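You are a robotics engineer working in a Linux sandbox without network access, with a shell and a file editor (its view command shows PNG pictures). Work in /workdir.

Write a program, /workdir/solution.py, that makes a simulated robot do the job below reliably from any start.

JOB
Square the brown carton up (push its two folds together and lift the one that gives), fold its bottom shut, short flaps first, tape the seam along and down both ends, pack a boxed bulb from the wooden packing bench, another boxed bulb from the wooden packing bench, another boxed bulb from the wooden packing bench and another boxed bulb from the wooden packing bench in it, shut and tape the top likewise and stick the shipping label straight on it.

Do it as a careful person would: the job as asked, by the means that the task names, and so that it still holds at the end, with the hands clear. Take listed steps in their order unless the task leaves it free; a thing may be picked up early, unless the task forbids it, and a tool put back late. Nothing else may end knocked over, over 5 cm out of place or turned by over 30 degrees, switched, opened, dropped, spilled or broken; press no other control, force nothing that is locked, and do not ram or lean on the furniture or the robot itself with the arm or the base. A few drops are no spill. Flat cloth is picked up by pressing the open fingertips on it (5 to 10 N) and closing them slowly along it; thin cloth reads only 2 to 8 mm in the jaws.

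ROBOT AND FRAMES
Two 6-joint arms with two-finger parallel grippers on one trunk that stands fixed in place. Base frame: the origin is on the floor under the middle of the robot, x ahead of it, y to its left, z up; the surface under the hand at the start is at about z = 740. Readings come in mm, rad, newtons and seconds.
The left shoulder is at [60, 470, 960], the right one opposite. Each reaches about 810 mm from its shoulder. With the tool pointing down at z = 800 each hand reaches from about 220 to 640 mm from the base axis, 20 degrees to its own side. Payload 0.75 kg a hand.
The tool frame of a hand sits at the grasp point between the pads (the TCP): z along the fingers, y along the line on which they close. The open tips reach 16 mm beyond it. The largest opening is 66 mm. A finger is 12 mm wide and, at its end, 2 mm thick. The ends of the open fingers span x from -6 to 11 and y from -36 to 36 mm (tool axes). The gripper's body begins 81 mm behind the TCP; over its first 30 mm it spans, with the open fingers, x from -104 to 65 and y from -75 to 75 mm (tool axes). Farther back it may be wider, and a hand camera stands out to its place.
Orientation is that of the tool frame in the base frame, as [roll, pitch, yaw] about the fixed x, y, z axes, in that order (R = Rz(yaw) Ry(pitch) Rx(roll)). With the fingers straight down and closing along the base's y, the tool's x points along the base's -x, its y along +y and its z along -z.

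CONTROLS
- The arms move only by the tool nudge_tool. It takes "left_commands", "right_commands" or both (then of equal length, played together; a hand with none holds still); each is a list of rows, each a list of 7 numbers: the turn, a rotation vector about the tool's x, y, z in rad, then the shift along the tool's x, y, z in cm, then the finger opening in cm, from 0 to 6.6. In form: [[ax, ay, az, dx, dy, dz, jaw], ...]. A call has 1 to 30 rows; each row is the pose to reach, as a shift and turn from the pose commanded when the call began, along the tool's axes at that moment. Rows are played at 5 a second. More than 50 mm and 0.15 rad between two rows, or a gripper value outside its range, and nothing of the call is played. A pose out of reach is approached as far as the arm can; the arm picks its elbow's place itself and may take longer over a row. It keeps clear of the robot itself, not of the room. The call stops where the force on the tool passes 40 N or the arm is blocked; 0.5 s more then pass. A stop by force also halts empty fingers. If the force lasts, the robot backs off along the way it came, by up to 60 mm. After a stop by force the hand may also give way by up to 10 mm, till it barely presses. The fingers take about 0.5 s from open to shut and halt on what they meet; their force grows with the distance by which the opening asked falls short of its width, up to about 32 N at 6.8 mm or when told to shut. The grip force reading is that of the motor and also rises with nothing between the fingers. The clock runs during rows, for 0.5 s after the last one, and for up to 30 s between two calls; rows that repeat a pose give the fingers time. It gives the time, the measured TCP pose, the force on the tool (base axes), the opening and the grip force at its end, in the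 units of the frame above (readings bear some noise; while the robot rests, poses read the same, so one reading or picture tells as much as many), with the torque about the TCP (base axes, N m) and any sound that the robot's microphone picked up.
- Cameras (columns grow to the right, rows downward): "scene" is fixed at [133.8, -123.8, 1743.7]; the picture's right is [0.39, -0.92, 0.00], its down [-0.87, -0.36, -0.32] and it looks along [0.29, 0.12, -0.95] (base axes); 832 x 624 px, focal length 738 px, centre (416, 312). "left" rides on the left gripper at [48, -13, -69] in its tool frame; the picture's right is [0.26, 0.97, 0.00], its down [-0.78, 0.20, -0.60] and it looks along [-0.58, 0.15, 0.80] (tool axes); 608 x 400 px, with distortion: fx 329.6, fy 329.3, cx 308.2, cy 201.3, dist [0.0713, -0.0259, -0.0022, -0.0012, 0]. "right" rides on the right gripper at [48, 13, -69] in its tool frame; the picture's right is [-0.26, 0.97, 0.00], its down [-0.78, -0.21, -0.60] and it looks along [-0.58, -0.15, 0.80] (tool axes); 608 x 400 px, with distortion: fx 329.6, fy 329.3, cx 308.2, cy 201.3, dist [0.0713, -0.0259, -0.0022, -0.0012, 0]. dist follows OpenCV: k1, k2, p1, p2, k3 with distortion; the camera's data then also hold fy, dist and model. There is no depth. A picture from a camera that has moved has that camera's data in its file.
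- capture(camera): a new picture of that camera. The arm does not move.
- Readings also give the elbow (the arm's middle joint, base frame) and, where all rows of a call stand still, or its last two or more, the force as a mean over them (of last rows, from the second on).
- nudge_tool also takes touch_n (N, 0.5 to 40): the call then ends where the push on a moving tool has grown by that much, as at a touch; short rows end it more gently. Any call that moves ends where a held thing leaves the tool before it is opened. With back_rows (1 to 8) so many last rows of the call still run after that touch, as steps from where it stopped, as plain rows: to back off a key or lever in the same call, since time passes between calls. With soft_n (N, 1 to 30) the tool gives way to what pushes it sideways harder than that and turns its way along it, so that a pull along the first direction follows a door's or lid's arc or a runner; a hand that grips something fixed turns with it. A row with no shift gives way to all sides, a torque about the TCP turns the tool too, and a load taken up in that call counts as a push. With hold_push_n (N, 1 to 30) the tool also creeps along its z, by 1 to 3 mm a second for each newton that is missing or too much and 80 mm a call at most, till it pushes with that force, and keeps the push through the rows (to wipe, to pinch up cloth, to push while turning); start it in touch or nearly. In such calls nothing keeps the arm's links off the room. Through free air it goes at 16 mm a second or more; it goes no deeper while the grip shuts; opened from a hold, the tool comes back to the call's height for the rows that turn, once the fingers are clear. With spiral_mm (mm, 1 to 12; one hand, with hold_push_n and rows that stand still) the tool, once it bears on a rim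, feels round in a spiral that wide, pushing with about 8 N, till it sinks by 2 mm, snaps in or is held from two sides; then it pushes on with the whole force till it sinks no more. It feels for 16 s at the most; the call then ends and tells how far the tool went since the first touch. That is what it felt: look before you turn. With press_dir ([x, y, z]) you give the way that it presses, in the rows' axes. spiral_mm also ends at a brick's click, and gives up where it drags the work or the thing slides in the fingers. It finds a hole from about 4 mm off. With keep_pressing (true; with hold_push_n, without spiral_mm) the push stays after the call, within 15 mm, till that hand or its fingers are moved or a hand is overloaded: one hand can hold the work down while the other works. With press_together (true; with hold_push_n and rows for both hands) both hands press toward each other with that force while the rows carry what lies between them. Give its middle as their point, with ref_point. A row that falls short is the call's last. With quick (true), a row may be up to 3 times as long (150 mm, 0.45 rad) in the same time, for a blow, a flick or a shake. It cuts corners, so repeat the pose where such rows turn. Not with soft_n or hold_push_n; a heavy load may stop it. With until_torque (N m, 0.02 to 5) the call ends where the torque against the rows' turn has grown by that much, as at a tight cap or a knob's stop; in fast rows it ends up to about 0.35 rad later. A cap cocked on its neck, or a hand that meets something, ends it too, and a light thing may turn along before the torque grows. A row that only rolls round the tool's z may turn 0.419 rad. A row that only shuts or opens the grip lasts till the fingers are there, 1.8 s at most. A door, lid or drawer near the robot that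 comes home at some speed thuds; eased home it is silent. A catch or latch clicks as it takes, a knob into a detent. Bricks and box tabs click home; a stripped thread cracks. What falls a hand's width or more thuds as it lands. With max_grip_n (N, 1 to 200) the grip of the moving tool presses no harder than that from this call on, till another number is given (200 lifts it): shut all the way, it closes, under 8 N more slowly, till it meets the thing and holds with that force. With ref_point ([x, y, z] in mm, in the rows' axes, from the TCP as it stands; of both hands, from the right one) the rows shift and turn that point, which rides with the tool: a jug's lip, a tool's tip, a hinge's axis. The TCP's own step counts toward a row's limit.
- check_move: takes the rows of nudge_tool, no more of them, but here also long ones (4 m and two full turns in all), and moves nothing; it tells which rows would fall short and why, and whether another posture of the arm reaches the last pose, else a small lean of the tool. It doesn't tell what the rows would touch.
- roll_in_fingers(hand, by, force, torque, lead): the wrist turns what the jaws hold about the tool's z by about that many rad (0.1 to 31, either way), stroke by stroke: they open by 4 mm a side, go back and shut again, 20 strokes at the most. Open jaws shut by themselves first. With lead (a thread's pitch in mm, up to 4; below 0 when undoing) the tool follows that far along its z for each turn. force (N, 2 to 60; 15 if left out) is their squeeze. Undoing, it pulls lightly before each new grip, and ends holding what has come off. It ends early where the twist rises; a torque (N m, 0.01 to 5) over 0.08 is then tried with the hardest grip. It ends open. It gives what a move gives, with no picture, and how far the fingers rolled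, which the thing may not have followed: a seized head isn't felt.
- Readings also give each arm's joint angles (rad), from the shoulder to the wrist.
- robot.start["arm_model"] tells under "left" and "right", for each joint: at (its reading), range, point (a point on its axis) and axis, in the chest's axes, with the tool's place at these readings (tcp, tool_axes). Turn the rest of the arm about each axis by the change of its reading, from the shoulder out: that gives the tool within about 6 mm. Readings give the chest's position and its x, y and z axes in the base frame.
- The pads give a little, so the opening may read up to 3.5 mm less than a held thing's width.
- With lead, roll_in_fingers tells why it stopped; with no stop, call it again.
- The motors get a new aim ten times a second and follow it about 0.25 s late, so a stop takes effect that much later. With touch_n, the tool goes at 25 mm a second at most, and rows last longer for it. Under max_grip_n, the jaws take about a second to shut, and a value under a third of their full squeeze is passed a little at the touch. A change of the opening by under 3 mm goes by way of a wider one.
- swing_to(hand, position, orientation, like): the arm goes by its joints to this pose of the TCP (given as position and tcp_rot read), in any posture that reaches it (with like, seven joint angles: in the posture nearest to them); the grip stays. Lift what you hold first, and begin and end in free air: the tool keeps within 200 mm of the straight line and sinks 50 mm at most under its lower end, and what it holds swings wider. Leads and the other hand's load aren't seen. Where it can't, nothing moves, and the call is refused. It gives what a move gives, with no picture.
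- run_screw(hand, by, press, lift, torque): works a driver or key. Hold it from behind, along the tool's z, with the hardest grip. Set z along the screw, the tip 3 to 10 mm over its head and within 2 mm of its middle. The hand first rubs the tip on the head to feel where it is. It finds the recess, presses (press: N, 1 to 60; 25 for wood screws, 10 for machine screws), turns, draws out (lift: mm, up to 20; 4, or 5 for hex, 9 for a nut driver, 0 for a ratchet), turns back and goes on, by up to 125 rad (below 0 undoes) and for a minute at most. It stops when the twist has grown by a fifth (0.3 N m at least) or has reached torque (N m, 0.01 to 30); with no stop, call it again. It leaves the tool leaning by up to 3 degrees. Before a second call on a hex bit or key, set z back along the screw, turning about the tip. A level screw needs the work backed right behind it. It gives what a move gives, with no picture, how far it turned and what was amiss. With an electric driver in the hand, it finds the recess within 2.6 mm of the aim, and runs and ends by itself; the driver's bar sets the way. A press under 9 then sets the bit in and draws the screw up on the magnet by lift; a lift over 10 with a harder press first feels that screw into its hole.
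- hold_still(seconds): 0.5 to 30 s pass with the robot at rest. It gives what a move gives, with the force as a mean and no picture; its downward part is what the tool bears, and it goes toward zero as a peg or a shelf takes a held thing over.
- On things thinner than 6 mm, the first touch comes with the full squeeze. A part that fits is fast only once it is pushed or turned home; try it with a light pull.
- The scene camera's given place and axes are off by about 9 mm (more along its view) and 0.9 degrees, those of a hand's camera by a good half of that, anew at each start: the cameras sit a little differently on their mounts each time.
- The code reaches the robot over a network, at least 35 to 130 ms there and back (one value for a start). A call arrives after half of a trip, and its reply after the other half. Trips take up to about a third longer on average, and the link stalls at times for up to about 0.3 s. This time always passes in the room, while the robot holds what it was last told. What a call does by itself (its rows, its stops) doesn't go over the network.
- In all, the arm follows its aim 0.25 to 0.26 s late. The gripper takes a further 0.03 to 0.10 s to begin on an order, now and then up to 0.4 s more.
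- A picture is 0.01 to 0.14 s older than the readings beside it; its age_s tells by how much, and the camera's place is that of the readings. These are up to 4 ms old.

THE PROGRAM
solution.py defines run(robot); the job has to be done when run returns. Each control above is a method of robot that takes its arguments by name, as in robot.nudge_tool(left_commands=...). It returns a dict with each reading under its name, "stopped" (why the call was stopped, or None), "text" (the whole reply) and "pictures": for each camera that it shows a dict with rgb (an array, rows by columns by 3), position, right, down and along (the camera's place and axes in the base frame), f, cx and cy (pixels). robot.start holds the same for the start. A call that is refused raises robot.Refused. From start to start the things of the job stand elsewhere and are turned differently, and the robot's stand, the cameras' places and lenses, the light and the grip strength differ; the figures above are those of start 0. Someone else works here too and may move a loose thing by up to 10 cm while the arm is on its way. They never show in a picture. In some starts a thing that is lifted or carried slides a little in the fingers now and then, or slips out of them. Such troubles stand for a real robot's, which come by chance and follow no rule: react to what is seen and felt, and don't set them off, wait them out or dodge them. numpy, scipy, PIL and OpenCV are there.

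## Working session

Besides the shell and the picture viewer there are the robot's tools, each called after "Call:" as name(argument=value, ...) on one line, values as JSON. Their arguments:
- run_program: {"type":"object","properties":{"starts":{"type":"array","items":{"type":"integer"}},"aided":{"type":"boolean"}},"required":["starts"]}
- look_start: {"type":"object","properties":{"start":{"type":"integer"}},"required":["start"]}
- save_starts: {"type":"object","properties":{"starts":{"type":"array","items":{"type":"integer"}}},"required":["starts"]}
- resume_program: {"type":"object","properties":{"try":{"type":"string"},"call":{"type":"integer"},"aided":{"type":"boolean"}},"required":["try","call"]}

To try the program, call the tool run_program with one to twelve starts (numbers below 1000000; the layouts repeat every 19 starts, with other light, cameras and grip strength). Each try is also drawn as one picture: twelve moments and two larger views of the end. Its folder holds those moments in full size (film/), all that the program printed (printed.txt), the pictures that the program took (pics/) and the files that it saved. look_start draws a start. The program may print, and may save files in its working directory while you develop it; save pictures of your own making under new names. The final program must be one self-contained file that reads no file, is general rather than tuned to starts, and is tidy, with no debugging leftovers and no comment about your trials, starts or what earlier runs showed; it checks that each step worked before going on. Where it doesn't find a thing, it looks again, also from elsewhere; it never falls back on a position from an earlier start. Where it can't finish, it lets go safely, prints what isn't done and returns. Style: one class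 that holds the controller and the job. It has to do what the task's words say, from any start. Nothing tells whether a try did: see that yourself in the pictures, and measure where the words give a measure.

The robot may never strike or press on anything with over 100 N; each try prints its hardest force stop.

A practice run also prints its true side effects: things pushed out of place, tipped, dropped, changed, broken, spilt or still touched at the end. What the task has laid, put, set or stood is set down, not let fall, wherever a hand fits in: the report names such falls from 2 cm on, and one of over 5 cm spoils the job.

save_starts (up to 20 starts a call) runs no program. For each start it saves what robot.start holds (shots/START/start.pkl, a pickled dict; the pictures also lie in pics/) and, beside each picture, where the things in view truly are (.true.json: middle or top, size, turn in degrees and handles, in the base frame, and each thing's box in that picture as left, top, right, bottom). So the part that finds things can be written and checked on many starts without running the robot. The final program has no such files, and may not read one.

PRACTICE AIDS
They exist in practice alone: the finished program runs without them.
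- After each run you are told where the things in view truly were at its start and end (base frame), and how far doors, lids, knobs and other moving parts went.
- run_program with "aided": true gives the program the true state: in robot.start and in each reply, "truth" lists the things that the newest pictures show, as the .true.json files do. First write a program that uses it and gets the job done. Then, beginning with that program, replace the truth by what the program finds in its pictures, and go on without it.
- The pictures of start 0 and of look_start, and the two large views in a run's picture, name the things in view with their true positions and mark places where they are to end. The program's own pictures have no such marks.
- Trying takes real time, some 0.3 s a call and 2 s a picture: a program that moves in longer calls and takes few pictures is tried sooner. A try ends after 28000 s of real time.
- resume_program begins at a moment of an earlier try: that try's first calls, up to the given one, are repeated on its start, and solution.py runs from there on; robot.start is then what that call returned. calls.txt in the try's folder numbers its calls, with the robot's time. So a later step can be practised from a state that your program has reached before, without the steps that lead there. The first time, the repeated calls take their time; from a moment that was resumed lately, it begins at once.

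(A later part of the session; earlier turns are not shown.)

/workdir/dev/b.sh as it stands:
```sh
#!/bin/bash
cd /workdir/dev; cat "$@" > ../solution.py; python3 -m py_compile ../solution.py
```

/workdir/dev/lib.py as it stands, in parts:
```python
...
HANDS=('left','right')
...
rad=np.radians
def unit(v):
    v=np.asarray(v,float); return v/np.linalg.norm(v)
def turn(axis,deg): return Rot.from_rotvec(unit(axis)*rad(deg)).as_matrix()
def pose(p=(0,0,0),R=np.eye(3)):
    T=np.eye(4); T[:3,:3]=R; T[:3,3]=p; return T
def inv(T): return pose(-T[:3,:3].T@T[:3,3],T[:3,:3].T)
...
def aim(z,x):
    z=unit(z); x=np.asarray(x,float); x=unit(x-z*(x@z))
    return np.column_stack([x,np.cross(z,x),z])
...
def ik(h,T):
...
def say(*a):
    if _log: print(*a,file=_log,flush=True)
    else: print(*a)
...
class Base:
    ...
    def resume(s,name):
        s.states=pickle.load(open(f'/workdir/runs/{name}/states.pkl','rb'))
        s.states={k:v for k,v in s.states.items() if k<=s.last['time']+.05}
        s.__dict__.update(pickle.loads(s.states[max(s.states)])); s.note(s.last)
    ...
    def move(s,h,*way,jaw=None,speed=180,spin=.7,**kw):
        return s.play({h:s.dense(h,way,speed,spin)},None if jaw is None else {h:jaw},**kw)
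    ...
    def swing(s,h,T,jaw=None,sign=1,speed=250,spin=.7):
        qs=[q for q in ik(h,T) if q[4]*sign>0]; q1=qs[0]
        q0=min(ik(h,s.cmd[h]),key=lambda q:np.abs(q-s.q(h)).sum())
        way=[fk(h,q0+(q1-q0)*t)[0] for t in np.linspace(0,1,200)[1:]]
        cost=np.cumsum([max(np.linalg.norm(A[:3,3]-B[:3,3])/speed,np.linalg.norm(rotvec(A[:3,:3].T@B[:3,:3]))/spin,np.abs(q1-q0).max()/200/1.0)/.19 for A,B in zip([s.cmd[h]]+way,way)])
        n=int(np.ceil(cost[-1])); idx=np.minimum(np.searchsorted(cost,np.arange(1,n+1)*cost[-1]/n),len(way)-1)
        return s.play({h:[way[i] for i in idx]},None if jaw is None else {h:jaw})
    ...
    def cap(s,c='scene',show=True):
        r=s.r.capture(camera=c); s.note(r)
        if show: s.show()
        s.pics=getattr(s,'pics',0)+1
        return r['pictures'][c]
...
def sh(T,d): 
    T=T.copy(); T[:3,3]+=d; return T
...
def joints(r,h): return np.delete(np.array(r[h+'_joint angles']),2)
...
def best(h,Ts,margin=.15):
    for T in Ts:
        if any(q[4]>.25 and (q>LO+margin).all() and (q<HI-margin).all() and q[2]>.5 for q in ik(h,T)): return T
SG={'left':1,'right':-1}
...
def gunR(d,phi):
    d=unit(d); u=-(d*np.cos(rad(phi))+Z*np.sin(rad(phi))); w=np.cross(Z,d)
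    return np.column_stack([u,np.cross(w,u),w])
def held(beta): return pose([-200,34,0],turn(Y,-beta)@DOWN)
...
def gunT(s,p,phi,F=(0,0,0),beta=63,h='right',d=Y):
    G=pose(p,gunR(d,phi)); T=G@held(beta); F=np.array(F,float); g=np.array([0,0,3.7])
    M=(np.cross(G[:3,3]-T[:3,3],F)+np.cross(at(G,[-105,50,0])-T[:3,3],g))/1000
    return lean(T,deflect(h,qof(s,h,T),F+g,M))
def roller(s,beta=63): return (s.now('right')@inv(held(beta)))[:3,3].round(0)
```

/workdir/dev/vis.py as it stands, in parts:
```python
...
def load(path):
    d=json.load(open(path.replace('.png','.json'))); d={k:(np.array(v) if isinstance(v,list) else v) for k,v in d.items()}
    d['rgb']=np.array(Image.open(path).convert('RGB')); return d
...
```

```bash
cd /workdir; cat runs/043*/log.txt; dev/m.py last 3 0.9 250,180,750,580 all
```

```text
t258.9 r p[388 -341 1046] e[0 0 0] F[2 1 -3] j21.8
   T: bbf=89 carton[307, -9, 876] y-89 t90 fbf=90 ftf=-2 gun[378, -322, 979] y100 t85 label[575, 215, 815] y-90 t0 lbf=90 lw=90 rbf=90
   >> right hand out of reach, approached as far as the arm can: row 1 (row 1: joint 6 at its end (1 is at the shoulder); short by 3.0 mm and 0.017 rad)Traceback (most recent call last):
  File "/workdir/dev/m.py", line 21, in <module>
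    w=max(i.width for i in ims); h=max(i.height for i in ims)
ValueError: max() iterable argument is empty
```

View /tmp/m.png

```text
The path /tmp/m.png does not exist. Please provide a valid path.
```

```bash
cd /workdir/dev; cat > /tmp/k.py <<'E'
exec(open('/workdir/dev/lib.py').read())
import pickle
rec=pickle.load(open('/workdir/runs/043_start10/rec.pkl','rb'))
print(rec[-1][1]['right_joint angles'])
for flip in (0,1):
  H=held(63) if not flip else held(63)@pose(R=turn(Z,180))
  print('flip',flip)
  for y,z,phis in ((-144,880,(90,105,120,135,150,165)),(-100,948,(60,90,120)),(105,948,(75,90,105,120,135)),(165,910,(90,105,120))):
    for phi in phis: print(y,z,phi,[q for q in ik('right',pose([402,y,z],gunR(Y,phi))@H)])
E
python3 /tmp/k.py
```

```text
[0.175, -0.36, 0.0, 2.124, 0.476, 0.867, -3.06]
flip 0
-144 880 90 [array([ 0.86,  0.09,  1.47, -0.37,  1.28, -2.23]), array([ 0.86,  0.09,  1.47,  2.77, -1.28,  0.91])]
-144 880 105 [array([ 0.66, -0.13,  1.8 , -0.12,  0.95, -2.37]), array([ 0.66, -0.13,  1.8 ,  3.02, -0.95,  0.77])]
-144 880 120 [array([ 0.4 , -0.25,  2.08,  0.37,  0.7 , -2.82]), array([ 0.4 , -0.25,  2.08, -2.77, -0.7 ,  0.32])]
-144 880 135 [array([ 0.14, -0.23,  2.3 ,  1.08,  0.69,  2.74]), array([ 0.14, -0.23,  2.3 , -2.06, -0.69, -0.4 ])]
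-144 880 150 [array([-0.07, -0.03,  2.44,  1.56,  0.93,  2.16]), array([-0.07, -0.03,  2.44, -1.58, -0.93, -0.98])]
-144 880 165 [array([-0.19,  0.32,  2.46,  1.77,  1.25,  1.81]), array([-0.19,  0.32,  2.46, -1.37, -1.25, -1.33])]
-100 948 60 []
-100 948 90 [array([ 0.93,  0.26,  1.01, -0.37,  1.58, -2.27]), array([ 0.93,  0.26,  1.01,  2.77, -1.58,  0.87])]
-100 948 120 [array([ 0.54, -0.22,  1.81,  0.19,  0.88, -2.54]), array([ 0.54, -0.22,  1.81, -2.95, -0.88,  0.6 ])]
105 948 75 []
105 948 90 []
105 948 105 []
105 948 120 [array([ 0.96,  0.27,  1.22, -0.14,  0.98, -2.02]), array([ 0.96,  0.27,  1.22,  3.  , -0.98,  1.12])]
105 948 135 [array([ 0.85,  0.09,  1.69,  0.17,  0.48, -2.21]), array([ 0.85,  0.09,  1.69, -2.97, -0.48,  0.93])]
165 910 90 []
165 910 105 []
165 910 120 [array([ 1.03,  0.46,  1.05, -0.19,  0.97, -1.93]), array([ 1.03,  0.46,  1.05,  2.95, -0.97,  1.21])]
flip 1
-144 880 90 [array([ 0.86,  0.09,  1.47, -0.37,  1.28,  0.91]), array([ 0.86,  0.09,  1.47,  2.77, -1.28, -2.23])]
-144 880 105 [array([ 0.66, -0.13,  1.8 , -0.12,  0.95,  0.77]), array([ 0.66, -0.13,  1.8 ,  3.02, -0.95, -2.37])]
-144 880 120 [array([ 0.4 , -0.25,  2.08,  0.37,  0.7 ,  0.32]), array([ 0.4 , -0.25,  2.08, -2.77, -0.7 , -2.82])]
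-144 880 135 [array([ 0.14, -0.23,  2.3 ,  1.08,  0.69, -0.4 ]), array([ 0.14, -0.23,  2.3 , -2.06, -0.69,  2.74])]
-144 880 150 [array([-0.07, -0.03,  2.44,  1.56,  0.93, -0.98]), array([-0.07, -0.03,  2.44, -1.58, -0.93,  2.16])]
-144 880 165 [array([-0.19,  0.32,  2.46,  1.77,  1.25, -1.33]), array([-0.19,  0.32,  2.46, -1.37, -1.25,  1.81])]
-100 948 60 []
-100 948 90 [array([ 0.93,  0.26,  1.01, -0.37,  1.58,  0.87]), array([ 0.93,  0.26,  1.01,  2.77, -1.58, -2.27])]
-100 948 120 [array([ 0.54, -0.22,  1.81,  0.19,  0.88,  0.6 ]), array([ 0.54, -0.22,  1.81, -2.95, -0.88, -2.54])]
105 948 75 []
105 948 90 []
105 948 105 []
105 948 120 [array([ 0.96,  0.27,  1.22, -0.14,  0.98,  1.12]), array([ 0.96,  0.27,  1.22,  3.  , -0.98, -2.02])]
105 948 135 [array([0.85, 0.09, 1.69, 0.17, 0.48, 0.93]), array([ 0.85,  0.09,  1.69, -2.97, -0.48, -2.21])]
165 910 90 []
165 910 105 []
165 910 120 [array([ 1.03,  0.46,  1.05, -0.19,  0.97,  1.21]), array([ 1.03,  0.46,  1.05,  2.95, -0.97, -1.93])]
```

```bash
cd /workdir; cat > dev/e10.py <<'E'
def go(robot):
    s=Base(robot); s.resume('038_start10'); s.lax=1
    W=lambda y,z,phi,F=(0,0,0),x=402: gunT(s,[x,y,z],phi,F)
    m=lambda *w,speed=30:(s.move('right',*w,speed=speed),say('   roller',roller(s)))
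    m(W(-180,880,118),speed=80)
    for F in (2,4,6,8): m(W(-144,880,118,[0,F,0]))
    m(W(-144,905,118,[0,7,0]));m(W(-144,930,118,[0,6,0]))
    m(*[W(-132-12*np.cos(rad(a)),936+12*np.sin(rad(a)),118,[0,5*np.cos(rad(a)),-8*np.sin(rad(a))]) for a in (0,30,60,90)])
    m(W(-70,948,115,[0,2,-8])); m(W(0,948,115,[0,2,-8])); s.cap()
    s.move('left',sh(s.cmd['left'],[0,20,40]),sh(s.cmd['left'],[0,200,80]),speed=80); s.cap()
    m(W(60,948,120,[0,2,-8]));m(W(105,948,122,[0,2,-8])); s.cap()
    m(W(165,952,122)); s.cap()
    m(W(165,935,122)); s.cap()
    m(W(165,920,122)); s.cap()
E
dev/b.sh lib.py e10.py
```

```text
(no output)
```

Call:
resume_program(try="038_start10", call=132, aided=true)

```text
start 10: the program ran to its end; ended at 290 s after 22 calls; force stops 0; side effects: tape gun is still touched; picture: runs/044_start10/film.png
truly, at the start (base frame, mm): brown carton middle [390.0, -40.0, 742.0], turned -90.0 degrees; boxed bulb middle [467.0, 173.0, 764.0], turned 148.0 degrees; brown carton inside top [340.0, -40.0, 823.0], turned -90.0 degrees; boxed bulb middle [309.0, 265.0, 764.0], turned -4.0 degrees; boxed bulb middle [435.0, 264.0, 764.0], turned 5.0 degrees; boxed bulb middle [303.0, 170.0, 764.0], turned 3.0 degrees; shipping label middle [575.0, 215.0, 815.0], turned -90.0 degrees; brown carton left bottom flap middle [298.0, 0.0, 748.0], turned to 0.0 degrees (shut 90.0, open 0.0); brown carton front bottom flap middle [294.0, -40.0, 742.0], turned to 0.0 degrees (shut 90.0, open 0.0); label feeder middle [601.0, 215.0, 777.0], turned -90.0 degrees; brown carton left wall middle [390.0, 0.0, 748.0], turned to 2.0 degrees (shut 90.0, open 0.0); brown carton back bottom flap middle [294.0, -200.0, 751.0], turned to 0.0 degrees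 (shut 90.0, open 0.0); brown carton back wall middle [390.0, -200.0, 751.0], turned to 178.0 degrees (shut 90.0, open 0.0); brown carton left top flap middle [482.0, 0.0, 748.0], turned to 0.0 degrees (shut 90.0, open 0.0); brown carton front top flap middle [486.0, -40.0, 742.0], turned to 0.0 degrees (shut 90.0, open 0.0); brown carton back top flap middle [486.0, -200.0, 751.0], turned to 0.0 degrees (shut 90.0, open 0.0)
truly, at the end (base frame, mm): brown carton middle [323.0, 295.0, 876.0], turned -105.0 degrees; boxed bulb middle [275.0, 376.0, 764.0], turned 88.0 degrees; brown carton inside top [402.0, 273.0, 926.0], turned -105.0 degrees; boxed bulb middle [356.0, 456.0, 764.0], turned 94.0 degrees; shipping label middle [575.0, 215.0, 815.0], turned -90.0 degrees; brown carton front bottom flap middle [354.0, 286.0, 957.0], turned to 51.5 degrees (shut 90.0, open 0.0); brown carton back bottom flap middle [451.0, 260.0, 957.0], turned to 51.4 degrees (shut 90.0, open 0.0); brown carton left bottom flap middle [424.0, 352.0, 930.0], turned to 87.2 degrees (shut 90.0, open 0.0); red tape gun middle [382.0, 40.0, 992.0], turned 118.0 degrees; brown carton right bottom flap middle [381.0, 195.0, 930.0], turned to 87.2 degrees (shut 90.0, open 0.0); brown carton back wall middle [481.0, 252.0, 876.0], turned to 90.1 degrees (shut 90.0, open 0.0); brown carton left wall middle [434.0, 391.0, 876.0], turned to 89.9 degrees (shut 90.0, open 0.0); brown carton right wall middle [370.0, 156.0, 876.0], turned to 89.9 degrees (shut 90.0, open 0.0); brown carton front top flap middle [323.0, 295.0, 780.0], turned to -0.0 degrees (shut 90.0, open 0.0); brown carton back top flap middle [481.0, 252.0, 780.0], turned to 0.9 degrees (shut 90.0, open 0.0); brown carton left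 top flap middle [434.0, 390.0, 784.0], turned to 1.0 degrees (shut 90.0, open 0.0)
truly, parts that move: brown carton left bottom flap turns from 90 (shut) to 0 (open) degrees: 0 at the start, 0 to 90 on the way, 87.2 at the end; brown carton front bottom flap turns from 90 (shut) to 0 (open) degrees: 0 at the start, 0 to 90.3 on the way, 51.5 at the end; brown carton left wall turns from 90 (shut) to 0 (open) degrees: 2 at the start, 2 to 90 on the way, 89.9 at the end; brown carton back bottom flap turns from 90 (shut) to 0 (open) degrees: 0 at the start, 0 to 89 on the way, 51.4 at the end; brown carton back wall turns from 90 (shut) to 0 (open) degrees: 178 at the start, 90 to 178 on the way, 90.1 at the end; brown carton left top flap turns from 90 (shut) to 0 (open) degrees: 0 at the start, 0 to 1 on the way, 1 at the end; brown carton front top flap turns from 90 (shut) to 0 (open) degrees: 0 at the start, -2.1 to 0 on the way, -0 at the end; brown carton back top flap turns from 90 (shut) to 0 (open) degrees: 0 at the start, 0 to 0.9 on the way, 0.9 at the end
```

```bash
cd /workdir; cat runs/044*/log.txt; dev/m.py last 3 0.9 250,180,750,580 all
```

```text
t259.3 r p[400 -307 1044] e[-4 -4 -3] F[-0 0 -3] j21.8
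   T: bbf=89 carton[307, -9, 876] y-89 t90 fbf=90 ftf=-2 gun[393, -288, 975] y97 t87 label[575, 215, 815] y-90 t0 lbf=90 lw=90 rbf=90
   roller [ 402. -180.  886.]
t261.5 r p[400 -274 1039] e[-2 -13 -9] F[-3 -5 -6] j21.8
   T: carton[308, -9, 876] y-89 t90 gun[392, -257, 971] y98 t87
   roller [ 401. -148.  880.]
t262.4 r p[400 -273 1040] e[0 -17 -10] F[-3 -6 -4] j21.8
   T: gun[393, -256, 971] y98 t87
   roller [ 401. -146.  882.]
t263.4 r p[398 -264 1042] e[-0 -14 -9] F[-2 -5 -5] j22.8
   T: gun[392, -250, 972] y94 t88
   roller [ 398. -134.  887.]
t264.3 r p[398 -264 1043] e[2 -19 -11] F[-2 -7 -5] j23.1
   T: gun[392, -250, 972] y95 t88
   roller [ 398. -132.  888.]
t265.9 r p[398 -262 1060] e[2 -15 -18] F[1 -5 -6] j23.5
   T: gun[390, -249, 989] y99 t87
   >> heard: rip
   roller [ 395. -130.  905.]
t267.6 r p[396 -262 1082] e[-0 -13 -20] F[1 -4 -6] j23.5
   T: gun[388, -249, 1011] y99 t87
   >> heard: rip
   roller [ 392. -131.  928.]
t269.1 r p[397 -267 1091] e[-4 -6 -7] F[-3 -2 -6] j23.1
   T: gun[389, -259, 1019] y101 t87
   roller [ 391. -149.  926.]
t272.4 r p[407 -210 1096] e[9 -27 -10] F[-2 -10 -5] j25.5
   T: gun[400, -219, 1022] y122 t87
   >> heard: rip
   roller [ 404. -112.  918.]
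t275.4 r p[418 -148 1099] e[21 -35 -6] F[-1 -13 -3] j40.8
   T: gun[410, -181, 1025] y-147 t79
   roller [418. -55. 918.]
t279.2 l p[382 288 1004] e[-2 0 -6] F[2 -0 0] j66.0
   T: bbf=52 carton[293, 112, 876] y-99 t90 fbf=52 ftf=0 gun[370, -120, 1018] y134 t79 lbf=87 rbf=87
t281.6 r p[396 -75 1087] e[-1 -8 -5] F[-2 -2 -5] j22.8
   T: carton[302, 174, 876] y-103 t90 gun[371, -69, 1008] y127 t80
   roller [390.  45. 924.]
t283.7 r p[396 -37 1080] e[-1 -9 -7] F[-2 -5 -5] j22.8
   T: carton[309, 219, 876] y-105 t90 gun[371, -29, 1001] y125 t81
   roller [390.  89. 921.]
t286.9 r p[404 24 1107] e[1 -7 -7] F[-3 -5 -6] j22.8
   T: bbf=51 carton[322, 290, 882] y-105 t90 gun[381, 37, 1028] y118 t83
   roller [404. 159. 955.]
   T: ltf=1 rtf=0
t288.2 r p[404 26 1088] e[2 -5 -9] F[2 2 -2] j22.8
   T: carton[323, 295, 876] y-105 t90 gun[382, 39, 1009] y118 t83
   roller [405. 161. 936.]
   T: gun[382, 39, 1008] y118 t83
t289.6 r p[405 27 1071] e[2 -5 -11] F[2 2 -2] j22.8
   T: gun[382, 40, 992] y118 t83
   roller [405. 161. 919.]
(1350, 720)
```

View /tmp/m.png

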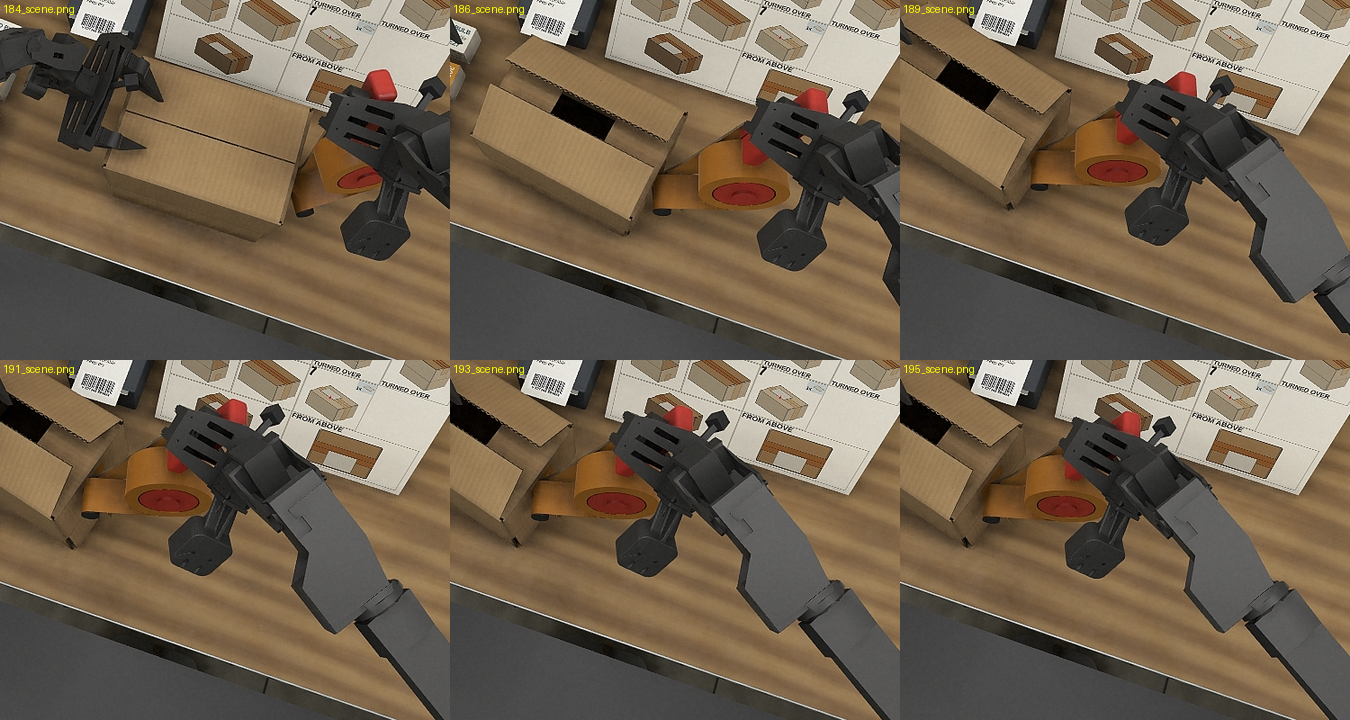

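```bash
cd /workdir/dev; cat > /tmp/k.py <<'E'
exec(open('/workdir/dev/lib.py').read())
import pickle,glob
for h in HANDS:
    D=[]
    for f in sorted(glob.glob('/workdir/runs/*start10/rec.pkl')):
        rec=pickle.load(open(f,'rb')); prev=None
        for cmd,r in rec:
            q=joints(r,h); qs=ik(h,cmd[h])
            if not qs: prev=None; continue
            qc=min(qs,key=lambda a:np.abs(a-q).sum())
            T=pose(r[h+'_position'],Rot.from_euler('xyz',r[h+'_tcp_rot']).as_matrix())
            qm=ik(h,T)
            if not qm: continue
            qm=min(qm,key=lambda a:np.abs(a-q).sum())
            if prev is not None and not r['stopped'] and np.linalg.norm(r[h+'_ft_force'])<6 and abs(q[4])>.3 and r[h+'_opening']>60: D.append((qc-prev,qm-qc,qc))
            prev=qc
    d,e,qc=(np.array(x) for x in zip(*D)); print(h,len(D))
    for j in range(6):
        for sg in (1,-1):
            m=d[:,j]*sg>.05
            print(j,sg,m.sum(),np.percentile(e[m,j]*1000,[10,25,50,75,90]).round(0))
E
python3 /tmp/k.py
```

```text
left 74
0 1 19 [-6. -4. -0.  6. 11.]
0 -1 17 [2. 3. 5. 7. 9.]
1 1 24 [-18. -14. -11.  -9.  -7.]
1 -1 23 [-12.   1.   7.   9.  12.]
2 1 14 [ 3.  6.  9. 12. 23.]
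2 -1 22 [ 8. 11. 20. 26. 29.]
3 1 8 [-10.  -7.  -3.  -0.   2.]
3 -1 23 [-16.  -9.  -6.  -3.   1.]
4 1 26 [-12. -10.  -7.  -4.  -1.]
4 -1 17 [-6. -3.  1.  4. 97.]
5 1 17 [-36.  -7.  -4.   4.  10.]
5 -1 22 [-11.  -6.   1.   6.   8.]
right 78
0 1 13 [-9. -8. -3.  0.  1.]
0 -1 24 [-10.  -6.  -4.   1.   5.]
1 1 22 [-18. -15.  -7.  -4.  -2.]
1 -1 19 [-7.  4.  9. 15. 19.]
2 1 20 [-2.  1.  5.  8. 10.]
2 -1 16 [ 3.  8. 18. 23. 25.]
3 1 13 [ 2.  4.  7. 14. 24.]
3 -1 25 [14. 16. 20. 23. 28.]
4 1 24 [-4. -0.  4.  9. 11.]
4 -1 11 [-2.  1.  2. 11. 20.]
5 1 19 [-45. -24. -20. -16. -12.]
5 -1 25 [-24. -18. -15.  -1.   7.]
```

```bash
cd /workdir; cat > dev/e10.py <<'E'
def go(robot):
    s=Base(robot); s.resume('038_start10'); s.lax=1
    W=lambda y,z,phi,F=(0,0,0),x=404: gunT(s,[x,y,z],phi,F)
    m=lambda *w,speed=30:(s.move('right',*w,speed=speed),say('   roller',roller(s)))
    m(W(-180,880,118),speed=80)
    m(W(-144,880,118,[0,6,0]))
    m(W(-144,915,118,[0,6,0]));m(W(-144,950,118,[0,5,0])); m(W(-144,975,118,[0,2,0])); 
    m(W(-120,975,118)); m(W(-115,952,118,[0,0,-7]))
    m(W(-70,952,115,[0,2,-8])); m(W(0,952,115,[0,2,-8])); s.cap()
    s.move('left',sh(s.cmd['left'],[0,20,40]),sh(s.cmd['left'],[0,200,80]),speed=80); s.cap()
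    m(W(60,952,120,[0,2,-8]));m(W(105,952,122,[0,2,-8])); s.cap()
    m(W(165,962,122)); s.cap()
    m(W(165,940,122)); s.cap()
    m(W(165,920,122)); s.cap()
E
dev/b.sh lib.py e10.py
```

```text
(no output)
```

Call:
resume_program(try="038_start10", call=132, aided=true)

```text
start 10: the program ran to its end; ended at 292 s after 21 calls; force stops 0; side effects: tape gun is still touched; picture: runs/045_start10/film.png
truly, at the start (base frame, mm): brown carton middle [390.0, -40.0, 742.0], turned -90.0 degrees; boxed bulb middle [467.0, 173.0, 764.0], turned 148.0 degrees; brown carton inside top [340.0, -40.0, 823.0], turned -90.0 degrees; boxed bulb middle [309.0, 265.0, 764.0], turned -4.0 degrees; boxed bulb middle [435.0, 264.0, 764.0], turned 5.0 degrees; boxed bulb middle [303.0, 170.0, 764.0], turned 3.0 degrees; shipping label middle [575.0, 215.0, 815.0], turned -90.0 degrees; brown carton left bottom flap middle [298.0, 0.0, 748.0], turned to 0.0 degrees (shut 90.0, open 0.0); brown carton front bottom flap middle [294.0, -40.0, 742.0], turned to 0.0 degrees (shut 90.0, open 0.0); label feeder middle [601.0, 215.0, 777.0], turned -90.0 degrees; brown carton left wall middle [390.0, 0.0, 748.0], turned to 2.0 degrees (shut 90.0, open 0.0); brown carton back bottom flap middle [294.0, -200.0, 751.0], turned to 0.0 degrees (shut 90.0, open 0.0); brown carton back wall middle [390.0, -200.0, 751.0], turned to 178.0 degrees (shut 90.0, open 0.0); brown carton left top flap middle [482.0, 0.0, 748.0], turned to 0.0 degrees (shut 90.0, open 0.0); brown carton front top flap middle [486.0, -40.0, 742.0], turned to 0.0 degrees (shut 90.0, open 0.0); brown carton back top flap middle [486.0, -200.0, 751.0], turned to 0.0 degrees (shut 90.0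, open 0.0)
truly, at the end (base frame, mm): brown carton middle [292.0, 29.0, 876.0], turned -99.0 degrees; boxed bulb middle [275.0, 376.0, 764.0], turned 88.0 degrees; brown carton inside top [373.0, 15.0, 926.0], turned -99.0 degrees; boxed bulb middle [420.0, 376.0, 764.0], turned 89.0 degrees; boxed bulb middle [491.0, 377.0, 764.0], turned -94.0 degrees; boxed bulb middle [348.0, 374.0, 764.0], turned 89.0 degrees; shipping label middle [575.0, 215.0, 815.0], turned -90.0 degrees; red tape gun middle [378.0, 45.0, 1024.0], turned 131.0 degrees; brown carton back bottom flap middle [414.0, 10.0, 933.0], turned to 89.0 degrees (shut 90.0, open 0.0); brown carton front bottom flap middle [332.0, 22.0, 932.0], turned to 90.0 degrees (shut 90.0, open 0.0); brown carton left bottom flap middle [386.0, 96.0, 928.0], turned to 89.7 degrees (shut 90.0, open 0.0); brown carton right bottom flap middle [360.0, -64.0, 928.0], turned to 89.7 degrees (shut 90.0, open 0.0); brown carton left wall middle [393.0, 136.0, 876.0], turned to 90.2 degrees (shut 90.0, open 0.0); brown carton back wall middle [454.0, 3.0, 876.0], turned to 89.8 degrees (shut 90.0, open 0.0); brown carton right wall middle [353.0, -104.0, 876.0], turned to 90.2 degrees (shut 90.0, open 0.0); brown carton front top flap middle [292.0, 29.0, 780.0], turned to 0.2 degrees (shut 90.0, open 0.0)
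truly, parts that move: brown carton left bottom flap turns from 90 (shut) to 0 (open) degrees: 0 at the start, 0 to 90 on the way, 89.7 at the end; brown carton front bottom flap turns from 90 (shut) to 0 (open) degrees: 0 at the start, 0 to 90.3 on the way, 90 at the end; brown carton left wall turns from 90 (shut) to 0 (open) degrees: 2 at the start, 2 to 90.2 on the way, 90.2 at the end; brown carton back bottom flap turns from 90 (shut) to 0 (open) degrees: 0 at the start, 0 to 89.1 on the way, 89 at the end; brown carton back wall turns from 90 (shut) to 0 (open) degrees: 178 at the start, 89.8 to 178 on the way, 89.8 at the end; brown carton left top flap turns from 90 (shut) to 0 (open) degrees: 0 at the start, 0 to 0 on the way, 0 at the end; brown carton front top flap turns from 90 (shut) to 0 (open) degrees: 0 at the start, -2 to 0.2 on the way, 0.2 at the end; brown carton back top flap turns from 90 (shut) to 0 (open) degrees: 0 at the start, 0 to 0 on the way, 0 at the end
```

```bash
cd /workdir; cat runs/045*/log.txt; dev/m.py last 3 0.9 250,180,750,580 all
```

```text
t259.5 r p[403 -307 1044] e[-3 -4 -3] F[-0 0 -3] j21.8
   T: bbf=89 carton[307, -9, 876] y-89 t90 fbf=90 ftf=-2 gun[395, -288, 976] y97 t87 label[575, 215, 815] y-90 t0 lbf=90 lw=90 rbf=90
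   roller [ 405. -179.  886.]
t262.1 r p[402 -269 1042] e[2 -19 -10] F[-3 -6 -6] j22.4
   T: carton[308, -9, 876] y-89 t90 gun[394, -254, 973] y98 t87
   >> heard: rip
   roller [ 402. -140.  886.]
t264.0 r p[401 -263 1069] e[2 -14 -18] F[1 -4 -6] j22.8
   T: gun[393, -249, 998] y97 t87
   roller [ 398. -133.  913.]
t265.9 r p[401 -263 1102] e[2 -11 -19] F[1 -3 -6] j22.8
   T: gun[393, -249, 1031] y99 t87
   >> heard: rip
   roller [ 395. -133.  946.]
t267.5 r p[400 -264 1127] e[-2 -4 -17] F[-1 -0 -6] j22.8
   T: gun[392, -250, 1057] y98 t86
   roller [ 396. -134.  972.]
t268.9 r p[400 -250 1135] e[-4 -8 -8] F[-2 -2 -6] j22.8
   T: gun[394, -238, 1063] y96 t88
   roller [ 400. -124.  976.]
t270.9 r p[408 -257 1115] e[4 -15 11] F[1 -8 6] j22.1
   T: gun[401, -244, 1044] y96 t88
   >> heard: rip
   roller [ 413. -137.  952.]
t273.6 r p[422 -225 1130] e[22 -41 20] F[-0 -15 12] j23.5
   T: gun[412, -225, 1061] y112 t84
   roller [ 436. -115.  960.]
t276.6 r p[416 -140 1110] e[17 -27 2] F[2 -8 1] j28.6
   T: carton[306, -8, 876] y-90 t90 gun[388, -167, 1059] y-168 t55
   >> heard: snap
   roller [417. -39. 934.]
t280.4 l p[383 288 1005] e[-0 0 -6] F[3 -0 -1] j66.0
   T: carton[293, 28, 876] y-99 t90 gun[365, -114, 1046] y142 t65
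t282.8 r p[399 -76 1096] e[-0 -8 0] F[-3 -4 -1] j21.8
   T: carton[293, 29, 876] y-99 t90 gun[368, -66, 1037] y137 t66
   roller [395.  48. 936.]
t284.8 r p[400 -36 1091] e[0 -8 -0] F[-3 -5 -2] j21.8
   T: gun[368, -24, 1032] y135 t66
   roller [395.  94. 935.]
   T: ftf=0 gun[368, -24, 1032] y136 t66
t288.1 r p[404 26 1118] e[-1 -5 -6] F[-3 -5 -7] j21.8
   T: fbf=89 gun[375, 40, 1058] y131 t69
   roller [405. 162. 967.]
t289.8 r p[405 28 1092] e[0 -3 -10] F[2 2 -2] j21.8
   T: gun[377, 42, 1032] y132 t69
   roller [406. 164. 941.]
t291.4 r p[408 29 1082] e[3 -2 0] F[3 4 4] j21.8
   T: carton[292, 29, 876] y-99 t90 fbf=90 gun[378, 45, 1024] y131 t67
   roller [411. 170. 936.]
(1350, 720)
```

View /tmp/m.png

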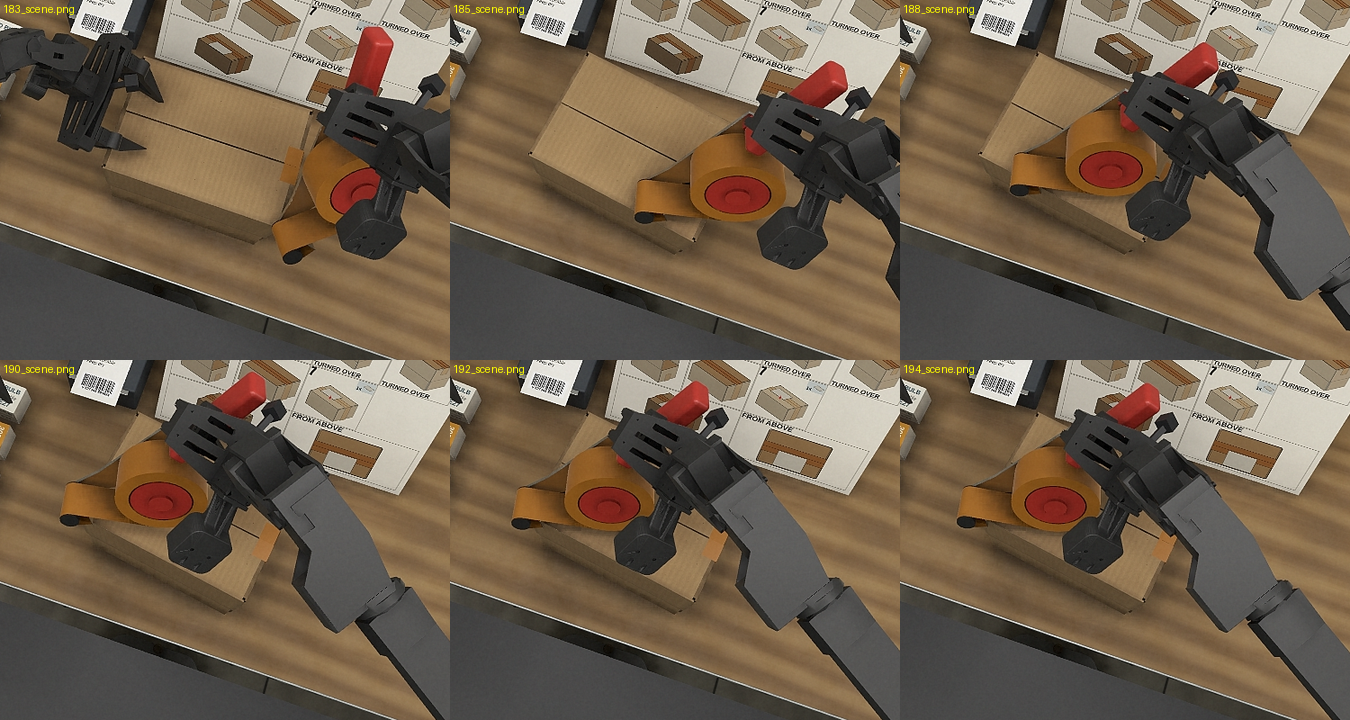

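```bash
cd /workdir; cat > dev/e10.py <<'E'
def go(robot):
    s=Base(robot); s.resume('038_start10'); s.lax=1
    W=lambda y,z,phi,F=(0,0,0),x=402: gunT(s,[x,y,z],phi,F)
    m=lambda *w,speed=30:(s.move('right',*w,speed=speed),say('   roller',roller(s)))
    m(W(-180,880,118),speed=80)
    m(W(-144,880,118,[0,5,0]))
    m(W(-144,950,118,[0,5,0]),W(-144,975,118,[0,2,0])); 
    m(W(-80,975,110)); m(W(-75,952,110,[0,0,-6]))
    m(W(0,952,112,[0,2,-6])); s.cap()
    s.move('left',sh(s.cmd['left'],[0,20,40]),sh(s.cmd['left'],[0,200,80]),speed=80); s.cap()
    m(W(60,952,118,[0,2,-6]));m(W(105,952,120,[0,2,-6])); s.cap()
    m(W(165,962,120)); s.cap()
E
dev/b.sh lib.py e10.py
```

```text
(no output)
```

Call:
resume_program(try="038_start10", call=132, aided=true)

```text
start 10: the program ran to its end; ended at 286 s after 14 calls; force stops 0; side effects: tape gun is still touched; picture: runs/046_start10/film.png
truly, at the start (base frame, mm): brown carton middle [390.0, -40.0, 742.0], turned -90.0 degrees; boxed bulb middle [467.0, 173.0, 764.0], turned 148.0 degrees; brown carton inside top [340.0, -40.0, 823.0], turned -90.0 degrees; boxed bulb middle [309.0, 265.0, 764.0], turned -4.0 degrees; boxed bulb middle [435.0, 264.0, 764.0], turned 5.0 degrees; boxed bulb middle [303.0, 170.0, 764.0], turned 3.0 degrees; shipping label middle [575.0, 215.0, 815.0], turned -90.0 degrees; brown carton left bottom flap middle [298.0, 0.0, 748.0], turned to 0.0 degrees (shut 90.0, open 0.0); brown carton front bottom flap middle [294.0, -40.0, 742.0], turned to 0.0 degrees (shut 90.0, open 0.0); label feeder middle [601.0, 215.0, 777.0], turned -90.0 degrees; brown carton left wall middle [390.0, 0.0, 748.0], turned to 2.0 degrees (shut 90.0, open 0.0); brown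 carton back bottom flap middle [294.0, -200.0, 751.0], turned to 0.0 degrees (shut 90.0, open 0.0); brown carton back wall middle [390.0, -200.0, 751.0], turned to 178.0 degrees (shut 90.0, open 0.0); brown carton left top flap middle [482.0, 0.0, 748.0], turned to 0.0 degrees (shut 90.0, open 0.0); brown carton front top flap middle [486.0, -40.0, 742.0], turned to 0.0 degrees (shut 90.0, open 0.0); brown carton back top flap middle [486.0, -200.0, 751.0], turned to 0.0 degrees (shut 90.0, open 0.0)
truly, at the end (base frame, mm): brown carton middle [297.0, 6.0, 876.0], turned -93.0 degrees; boxed bulb middle [275.0, 376.0, 764.0], turned 88.0 degrees; brown carton inside top [378.0, 1.0, 926.0], turned -93.0 degrees; boxed bulb middle [420.0, 376.0, 764.0], turned 89.0 degrees; boxed bulb middle [491.0, 377.0, 764.0], turned -94.0 degrees; boxed bulb middle [348.0, 374.0, 764.0], turned 89.0 degrees; shipping label middle [575.0, 215.0, 815.0], turned -90.0 degrees; red tape gun middle [398.0, 50.0, 1052.0], turned 94.0 degrees; brown carton back bottom flap middle [419.0, -1.0, 932.0], turned to 90.2 degrees (shut 90.0, open 0.0); brown carton left bottom flap middle [383.0, 82.0, 928.0], turned to 89.9 degrees (shut 90.0, open 0.0); brown carton front bottom flap middle [337.0, 3.0, 932.0], turned to 90.2 degrees (shut 90.0, open 0.0); brown carton left wall middle [385.0, 123.0, 876.0], turned to 89.9 degrees (shut 90.0, open 0.0); brown carton right bottom flap middle [374.0, -80.0, 928.0], turned to 89.9 degrees (shut 90.0, open 0.0); brown carton back wall middle [460.0, -3.0, 876.0], turned to 90.1 degrees (shut 90.0, open 0.0); brown carton right wall middle [372.0, -120.0, 876.0], turned to 89.9 degrees (shut 90.0, open 0.0); label feeder middle [601.0,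 215.0, 777.0], turned -90.0 degrees
truly, parts that move: brown carton left bottom flap turns from 90 (shut) to 0 (open) degrees: 0 at the start, 0 to 90 on the way, 89.9 at the end; brown carton front bottom flap turns from 90 (shut) to 0 (open) degrees: 0 at the start, 0 to 90.3 on the way, 90.2 at the end; brown carton left wall turns from 90 (shut) to 0 (open) degrees: 2 at the start, 2 to 90 on the way, 89.9 at the end; brown carton back bottom flap turns from 90 (shut) to 0 (open) degrees: 0 at the start, 0 to 90.3 on the way, 90.2 at the end; brown carton back wall turns from 90 (shut) to 0 (open) degrees: 178 at the start, 90 to 178 on the way, 90.1 at the end; brown carton left top flap turns from 90 (shut) to 0 (open) degrees: 0 at the start, 0 to 0 on the way, 0 at the end; brown carton front top flap turns from 90 (shut) to 0 (open) degrees: 0 at the start, -2 to 1.2 on the way, 1.2 at the end; brown carton back top flap turns from 90 (shut) to 0 (open) degrees: 0 at the start, 0 to 0 on the way, 0 at the end
```

```bash
cd /workdir; cat runs/046*/log.txt; dev/m.py last 2 1.1 250,180,750,500 all; tail -8 runs/046*/calls.txt
```

```text
t259.3 r p[400 -307 1044] e[-4 -4 -3] F[-0 0 -3] j21.8
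   T: bbf=89 carton[307, -9, 876] y-89 t90 fbf=90 ftf=-2 gun[393, -288, 975] y97 t87 label[575, 215, 815] y-90 t0 lbf=90 lw=90 rbf=90
   roller [ 402. -180.  886.]
t261.7 r p[400 -272 1041] e[1 -19 -10] F[-3 -7 -5] j22.1
   T: carton[308, -9, 876] y-89 t90 gun[392, -256, 972] y99 t87
   >> heard: rip
   roller [ 400. -144.  884.]
t265.8 r p[399 -264 1127] e[-1 -4 -17] F[0 -0 -6] j22.8
   T: gun[391, -250, 1057] y97 t86
   roller [ 396. -135.  971.]
t269.2 r p[399 -187 1152] e[-3 -7 -6] F[-2 -3 -6] j22.4
   T: gun[393, -184, 1079] y98 t87
   roller [399. -83. 978.]
t271.2 r p[402 -183 1129] e[-0 -5 7] F[-2 -2 2] j22.1
   T: bbf=90 gun[396, -174, 1056] y95 t88
   >> heard: snap, rip
   roller [403. -82. 953.]
t274.4 r p[396 -109 1122] e[-1 -7 2] F[-2 -3 -2] j22.4
   T: gun[390, -97, 1050] y97 t87
   >> heard: rip, rip
   roller [394.  -1. 950.]
t278.2 l p[383 287 1004] e[-1 -0 -6] F[4 -1 0] j66.0
   T: carton[296, 6, 876] y-93 t90 gun[388, -94, 1049] y97 t87
   >> heard: rip
t280.7 r p[397 -68 1109] e[-0 -8 2] F[-2 -3 -1] j22.4
   T: carton[297, 6, 876] y-93 t90 gun[391, -49, 1038] y95 t88
   >> heard: rip, rip
   roller [395.  55. 948.]
t282.7 r p[397 -29 1104] e[-0 -8 2] F[-3 -4 -1] j22.4
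   T: gun[391, -7, 1034] y95 t88
   >> heard: rip
   roller [394. 100. 947.]
   T: ftf=1
t285.7 r p[402 31 1123] e[-1 -5 -5] F[-5 -5 -7] j21.8
   T: gun[398, 50, 1051] y94 t88
   roller [402. 162. 968.]
   T: gun[398, 50, 1052] y94 t89
(1100, 704)
139 274.6 s capture
140 278.2 s nudge_tool
141 278.4 s capture
142 280.7 s nudge_tool
143 282.7 s nudge_tool
144 282.9 s capture
145 285.7 s nudge_tool
146 285.8 s capture
```

View /tmp/m.png

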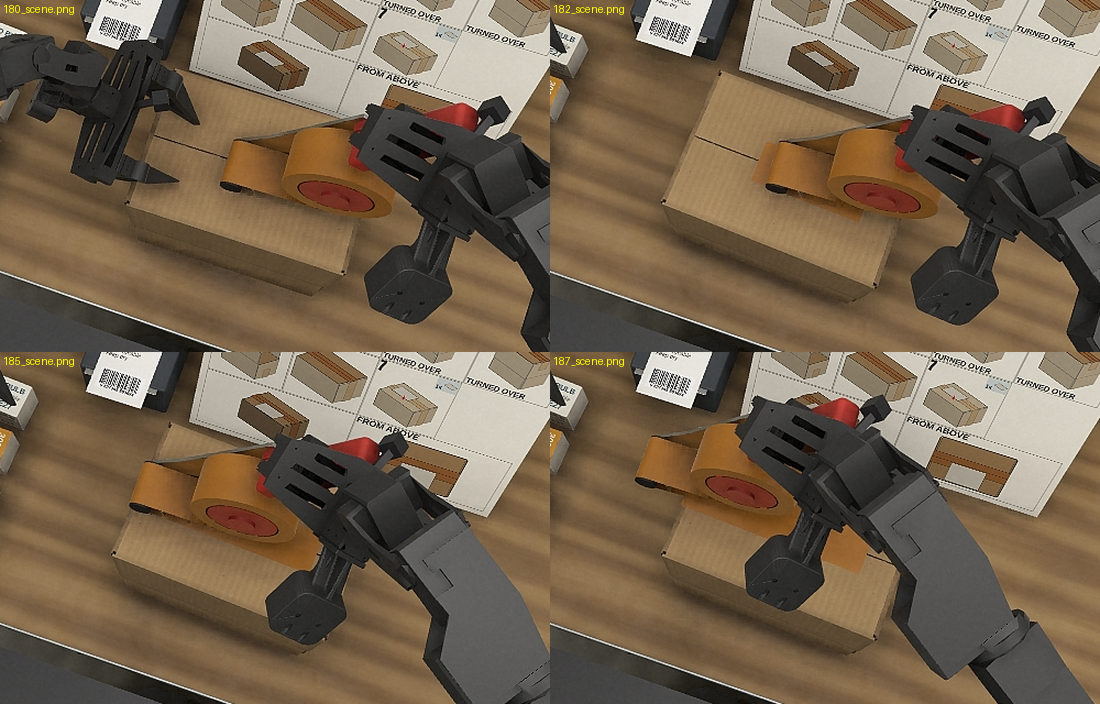

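```bash
cd /workdir; cat > dev/e10.py <<'E'
def go(robot):
    s=Base(robot); s.resume('046_start10'); s.lax=1
    W=lambda y,z,phi,F=(0,0,0),x=402: gunT(s,[x,y,z],phi,F)
    m=lambda *w,speed=30:(s.move('right',*w,speed=speed),say('   roller',roller(s)))
    # left camera watches the far end
    s.move('left',pose([250,330,1000],aim([.75,-.45,-.5],[0,0,1])@turn(Y,30)),speed=150); s.cap('left')
    m(W(185,962,120)); s.cap('left')
    m(W(185,940,120)); s.cap('left')
    m(W(185,925,118)); s.cap('left')
    m(W(185,1000,130)); s.cap('left')
    m(W(100,1050,130),speed=60); s.cap('left')
    m(W(-50,1050,120),speed=60); s.cap('left')
    m(W(-200,1050,110),speed=60); s.cap('left'); s.cap()
E
dev/b.sh lib.py e10.py
```

```text
(no output)
```

Call:
resume_program(try="046_start10", call=146, aided=true)

```text
start 10: the program ran to its end; ended at 289 s after 1 calls; force stops 0; side effects: tape gun is still touched; picture: runs/047_start10/film.png
truly, at the start (base frame, mm): brown carton middle [390.0, -40.0, 742.0], turned -90.0 degrees; boxed bulb middle [467.0, 173.0, 764.0], turned 148.0 degrees; brown carton inside top [340.0, -40.0, 823.0], turned -90.0 degrees; boxed bulb middle [309.0, 265.0, 764.0], turned -4.0 degrees; boxed bulb middle [435.0, 264.0, 764.0], turned 5.0 degrees; boxed bulb middle [303.0, 170.0, 764.0], turned 3.0 degrees; shipping label middle [575.0, 215.0, 815.0], turned -90.0 degrees; brown carton left bottom flap middle [298.0, 0.0, 748.0], turned to 0.0 degrees (shut 90.0, open 0.0); brown carton front bottom flap middle [294.0, -40.0, 742.0], turned to 0.0 degrees (shut 90.0, open 0.0); label feeder middle [601.0, 215.0, 777.0], turned -90.0 degrees; brown carton left wall middle [390.0, 0.0, 748.0], turned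 to 2.0 degrees (shut 90.0, open 0.0); brown carton back bottom flap middle [294.0, -200.0, 751.0], turned to 0.0 degrees (shut 90.0, open 0.0); brown carton back wall middle [390.0, -200.0, 751.0], turned to 178.0 degrees (shut 90.0, open 0.0); brown carton left top flap middle [482.0, 0.0, 748.0], turned to 0.0 degrees (shut 90.0, open 0.0); brown carton front top flap middle [486.0, -40.0, 742.0], turned to 0.0 degrees (shut 90.0, open 0.0); brown carton back top flap middle [486.0, -200.0, 751.0], turned to 0.0 degrees (shut 90.0, open 0.0)
truly, at the end (base frame, mm): brown carton middle [297.0, 6.0, 876.0], turned -93.0 degrees; boxed bulb middle [275.0, 376.0, 764.0], turned 88.0 degrees; boxed bulb middle [420.0, 376.0, 764.0], turned 89.0 degrees; boxed bulb middle [491.0, 377.0, 764.0], turned -94.0 degrees; boxed bulb middle [348.0, 374.0, 764.0], turned 89.0 degrees; shipping label middle [575.0, 215.0, 815.0], turned -90.0 degrees; red tape gun middle [398.0, 50.0, 1052.0], turned 94.0 degrees; brown carton back bottom flap middle [419.0, -1.0, 932.0], turned to 90.2 degrees (shut 90.0, open 0.0); brown carton left bottom flap middle [383.0, 82.0, 928.0], turned to 89.9 degrees (shut 90.0, open 0.0); brown carton front bottom flap middle [337.0, 3.0, 932.0], turned to 90.2 degrees (shut 90.0, open 0.0); brown carton right bottom flap middle [374.0, -80.0, 928.0], turned to 89.9 degrees (shut 90.0, open 0.0); brown carton back wall middle [460.0, -3.0, 876.0], turned to 90.1 degrees (shut 90.0, open 0.0); brown carton left wall middle [385.0, 123.0, 876.0], turned to 89.9 degrees (shut 90.0, open 0.0); brown carton right wall middle [372.0, -120.0, 876.0], turned to 89.9 degrees (shut 90.0, open 0.0); brown carton front top flap middle [297.0, 6.0, 780.0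], turned to 1.2 degrees (shut 90.0, open 0.0); carton leaflet middle [643.0, -90.0, 873.0], turned -90.0 degrees
truly, parts that move: brown carton left bottom flap turns from 90 (shut) to 0 (open) degrees: 0 at the start, 0 to 90 on the way, 89.9 at the end; brown carton front bottom flap turns from 90 (shut) to 0 (open) degrees: 0 at the start, 0 to 90.3 on the way, 90.2 at the end; brown carton left wall turns from 90 (shut) to 0 (open) degrees: 2 at the start, 2 to 90 on the way, 89.9 at the end; brown carton back bottom flap turns from 90 (shut) to 0 (open) degrees: 0 at the start, 0 to 90.3 on the way, 90.2 at the end; brown carton back wall turns from 90 (shut) to 0 (open) degrees: 178 at the start, 90 to 178 on the way, 90.1 at the end; brown carton left top flap turns from 90 (shut) to 0 (open) degrees: 0 at the start, 0 to 0 on the way, 0 at the end; brown carton front top flap turns from 90 (shut) to 0 (open) degrees: 0 at the start, -2 to 1.2 on the way, 1.2 at the end; brown carton back top flap turns from 90 (shut) to 0 (open) degrees: 0 at the start, 0 to 0 on the way, 0 at the end
ABORT
```

```bash
cd /workdir; cat runs/047*/log.txt; dev/m.py last 3 .8 250,180,750,500 all
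```

```text
t288.6 l p[259 328 1000] e[0 0 0] F[1 -1 -0] j66.0
   T: bbf=90 carton[297, 6, 876] y-93 t90 fbf=90 ftf=1 gun[398, 50, 1052] y94 t89 label[575, 215, 815] y-90 t0 lbf=90 lw=90 rbf=90
   >> left hand out of reach, approached as far as the arm can: row 10 (row 10: joint 3, 4 at its end (1 is at the shoulder); short by 13.0 mm and 0.122 rad)
(400, 256)
```

View /tmp/m.png

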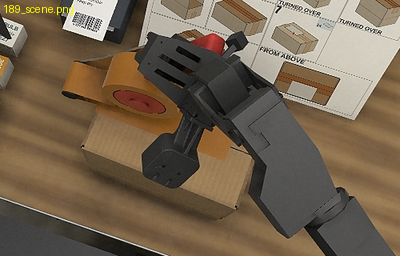

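```bash
cd /workdir; cat >> dev/lib.py <<'E'
def camT(h):
    g=SG[h]; R=np.column_stack([[.26*g,.97,0],[-.78,.2*g,-.6],[-.58,.15*g,.8]]); U,_,V=np.linalg.svd(R)
    return pose([48,-13*g,-69],U@V)
def viewT(h,eye,target):
    z=unit(np.array(target,float)-eye); R=aim(z,np.cross(Z,z))
    return best(h,[pose(eye,R@turn(Z,a))@inv(camT(h)) for a in sorted(range(-180,180,15),key=abs)])
def view(s,h,eye,target):
    s.swing(h,viewT(h,eye,target),jaw=66); return s.cap(h)
E
cd dev; python3 - <<'E'
exec(open('lib.py').read())
for eye in ([260,340,1020],[300,380,1000],[420,380,980]):
    T=viewT('left',eye,[390,130,930]); print(T, T is not None and ik('left',T))
E
sed -i "s/^    s.move('left',pose(\[250.*/    view(s,'left',[300,380,1000],[390,130,930])/" e10.py; ./b.sh lib.py e10.py
```

```text
[[ -0.21   0.93   0.29 302.09]
 [  0.82   0.33  -0.47 272.67]
 [ -0.53   0.14  -0.84 989.52]
 [  0.     0.     0.     1.  ]] [array([ 0.51, -0.43,  2.34,  0.4 ,  0.75, -0.99]), array([ 0.51, -0.43,  2.34, -2.74, -0.75,  2.15])]
[[ -0.02   0.98   0.21 328.06]
 [  0.8    0.14  -0.59 303.09]
 [ -0.6    0.16  -0.78 976.93]
 [  0.     0.     0.     1.  ]] [array([ 0.22, -0.32,  2.34,  0.75,  0.88, -1.69]), array([ 0.22, -0.32,  2.34, -2.39, -0.88,  1.45])]
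[[  0.34   0.94  -0.08 410.44]
 [  0.68  -0.3   -0.66 297.42]
 [ -0.65   0.17  -0.74 962.01]
 [  0.     0.     0.     1.  ]] [array([ 0.11,  0.14,  1.9 ,  0.79,  1.23, -2.17]), array([ 0.11,  0.14,  1.9 , -2.35, -1.23,  0.97])]
```

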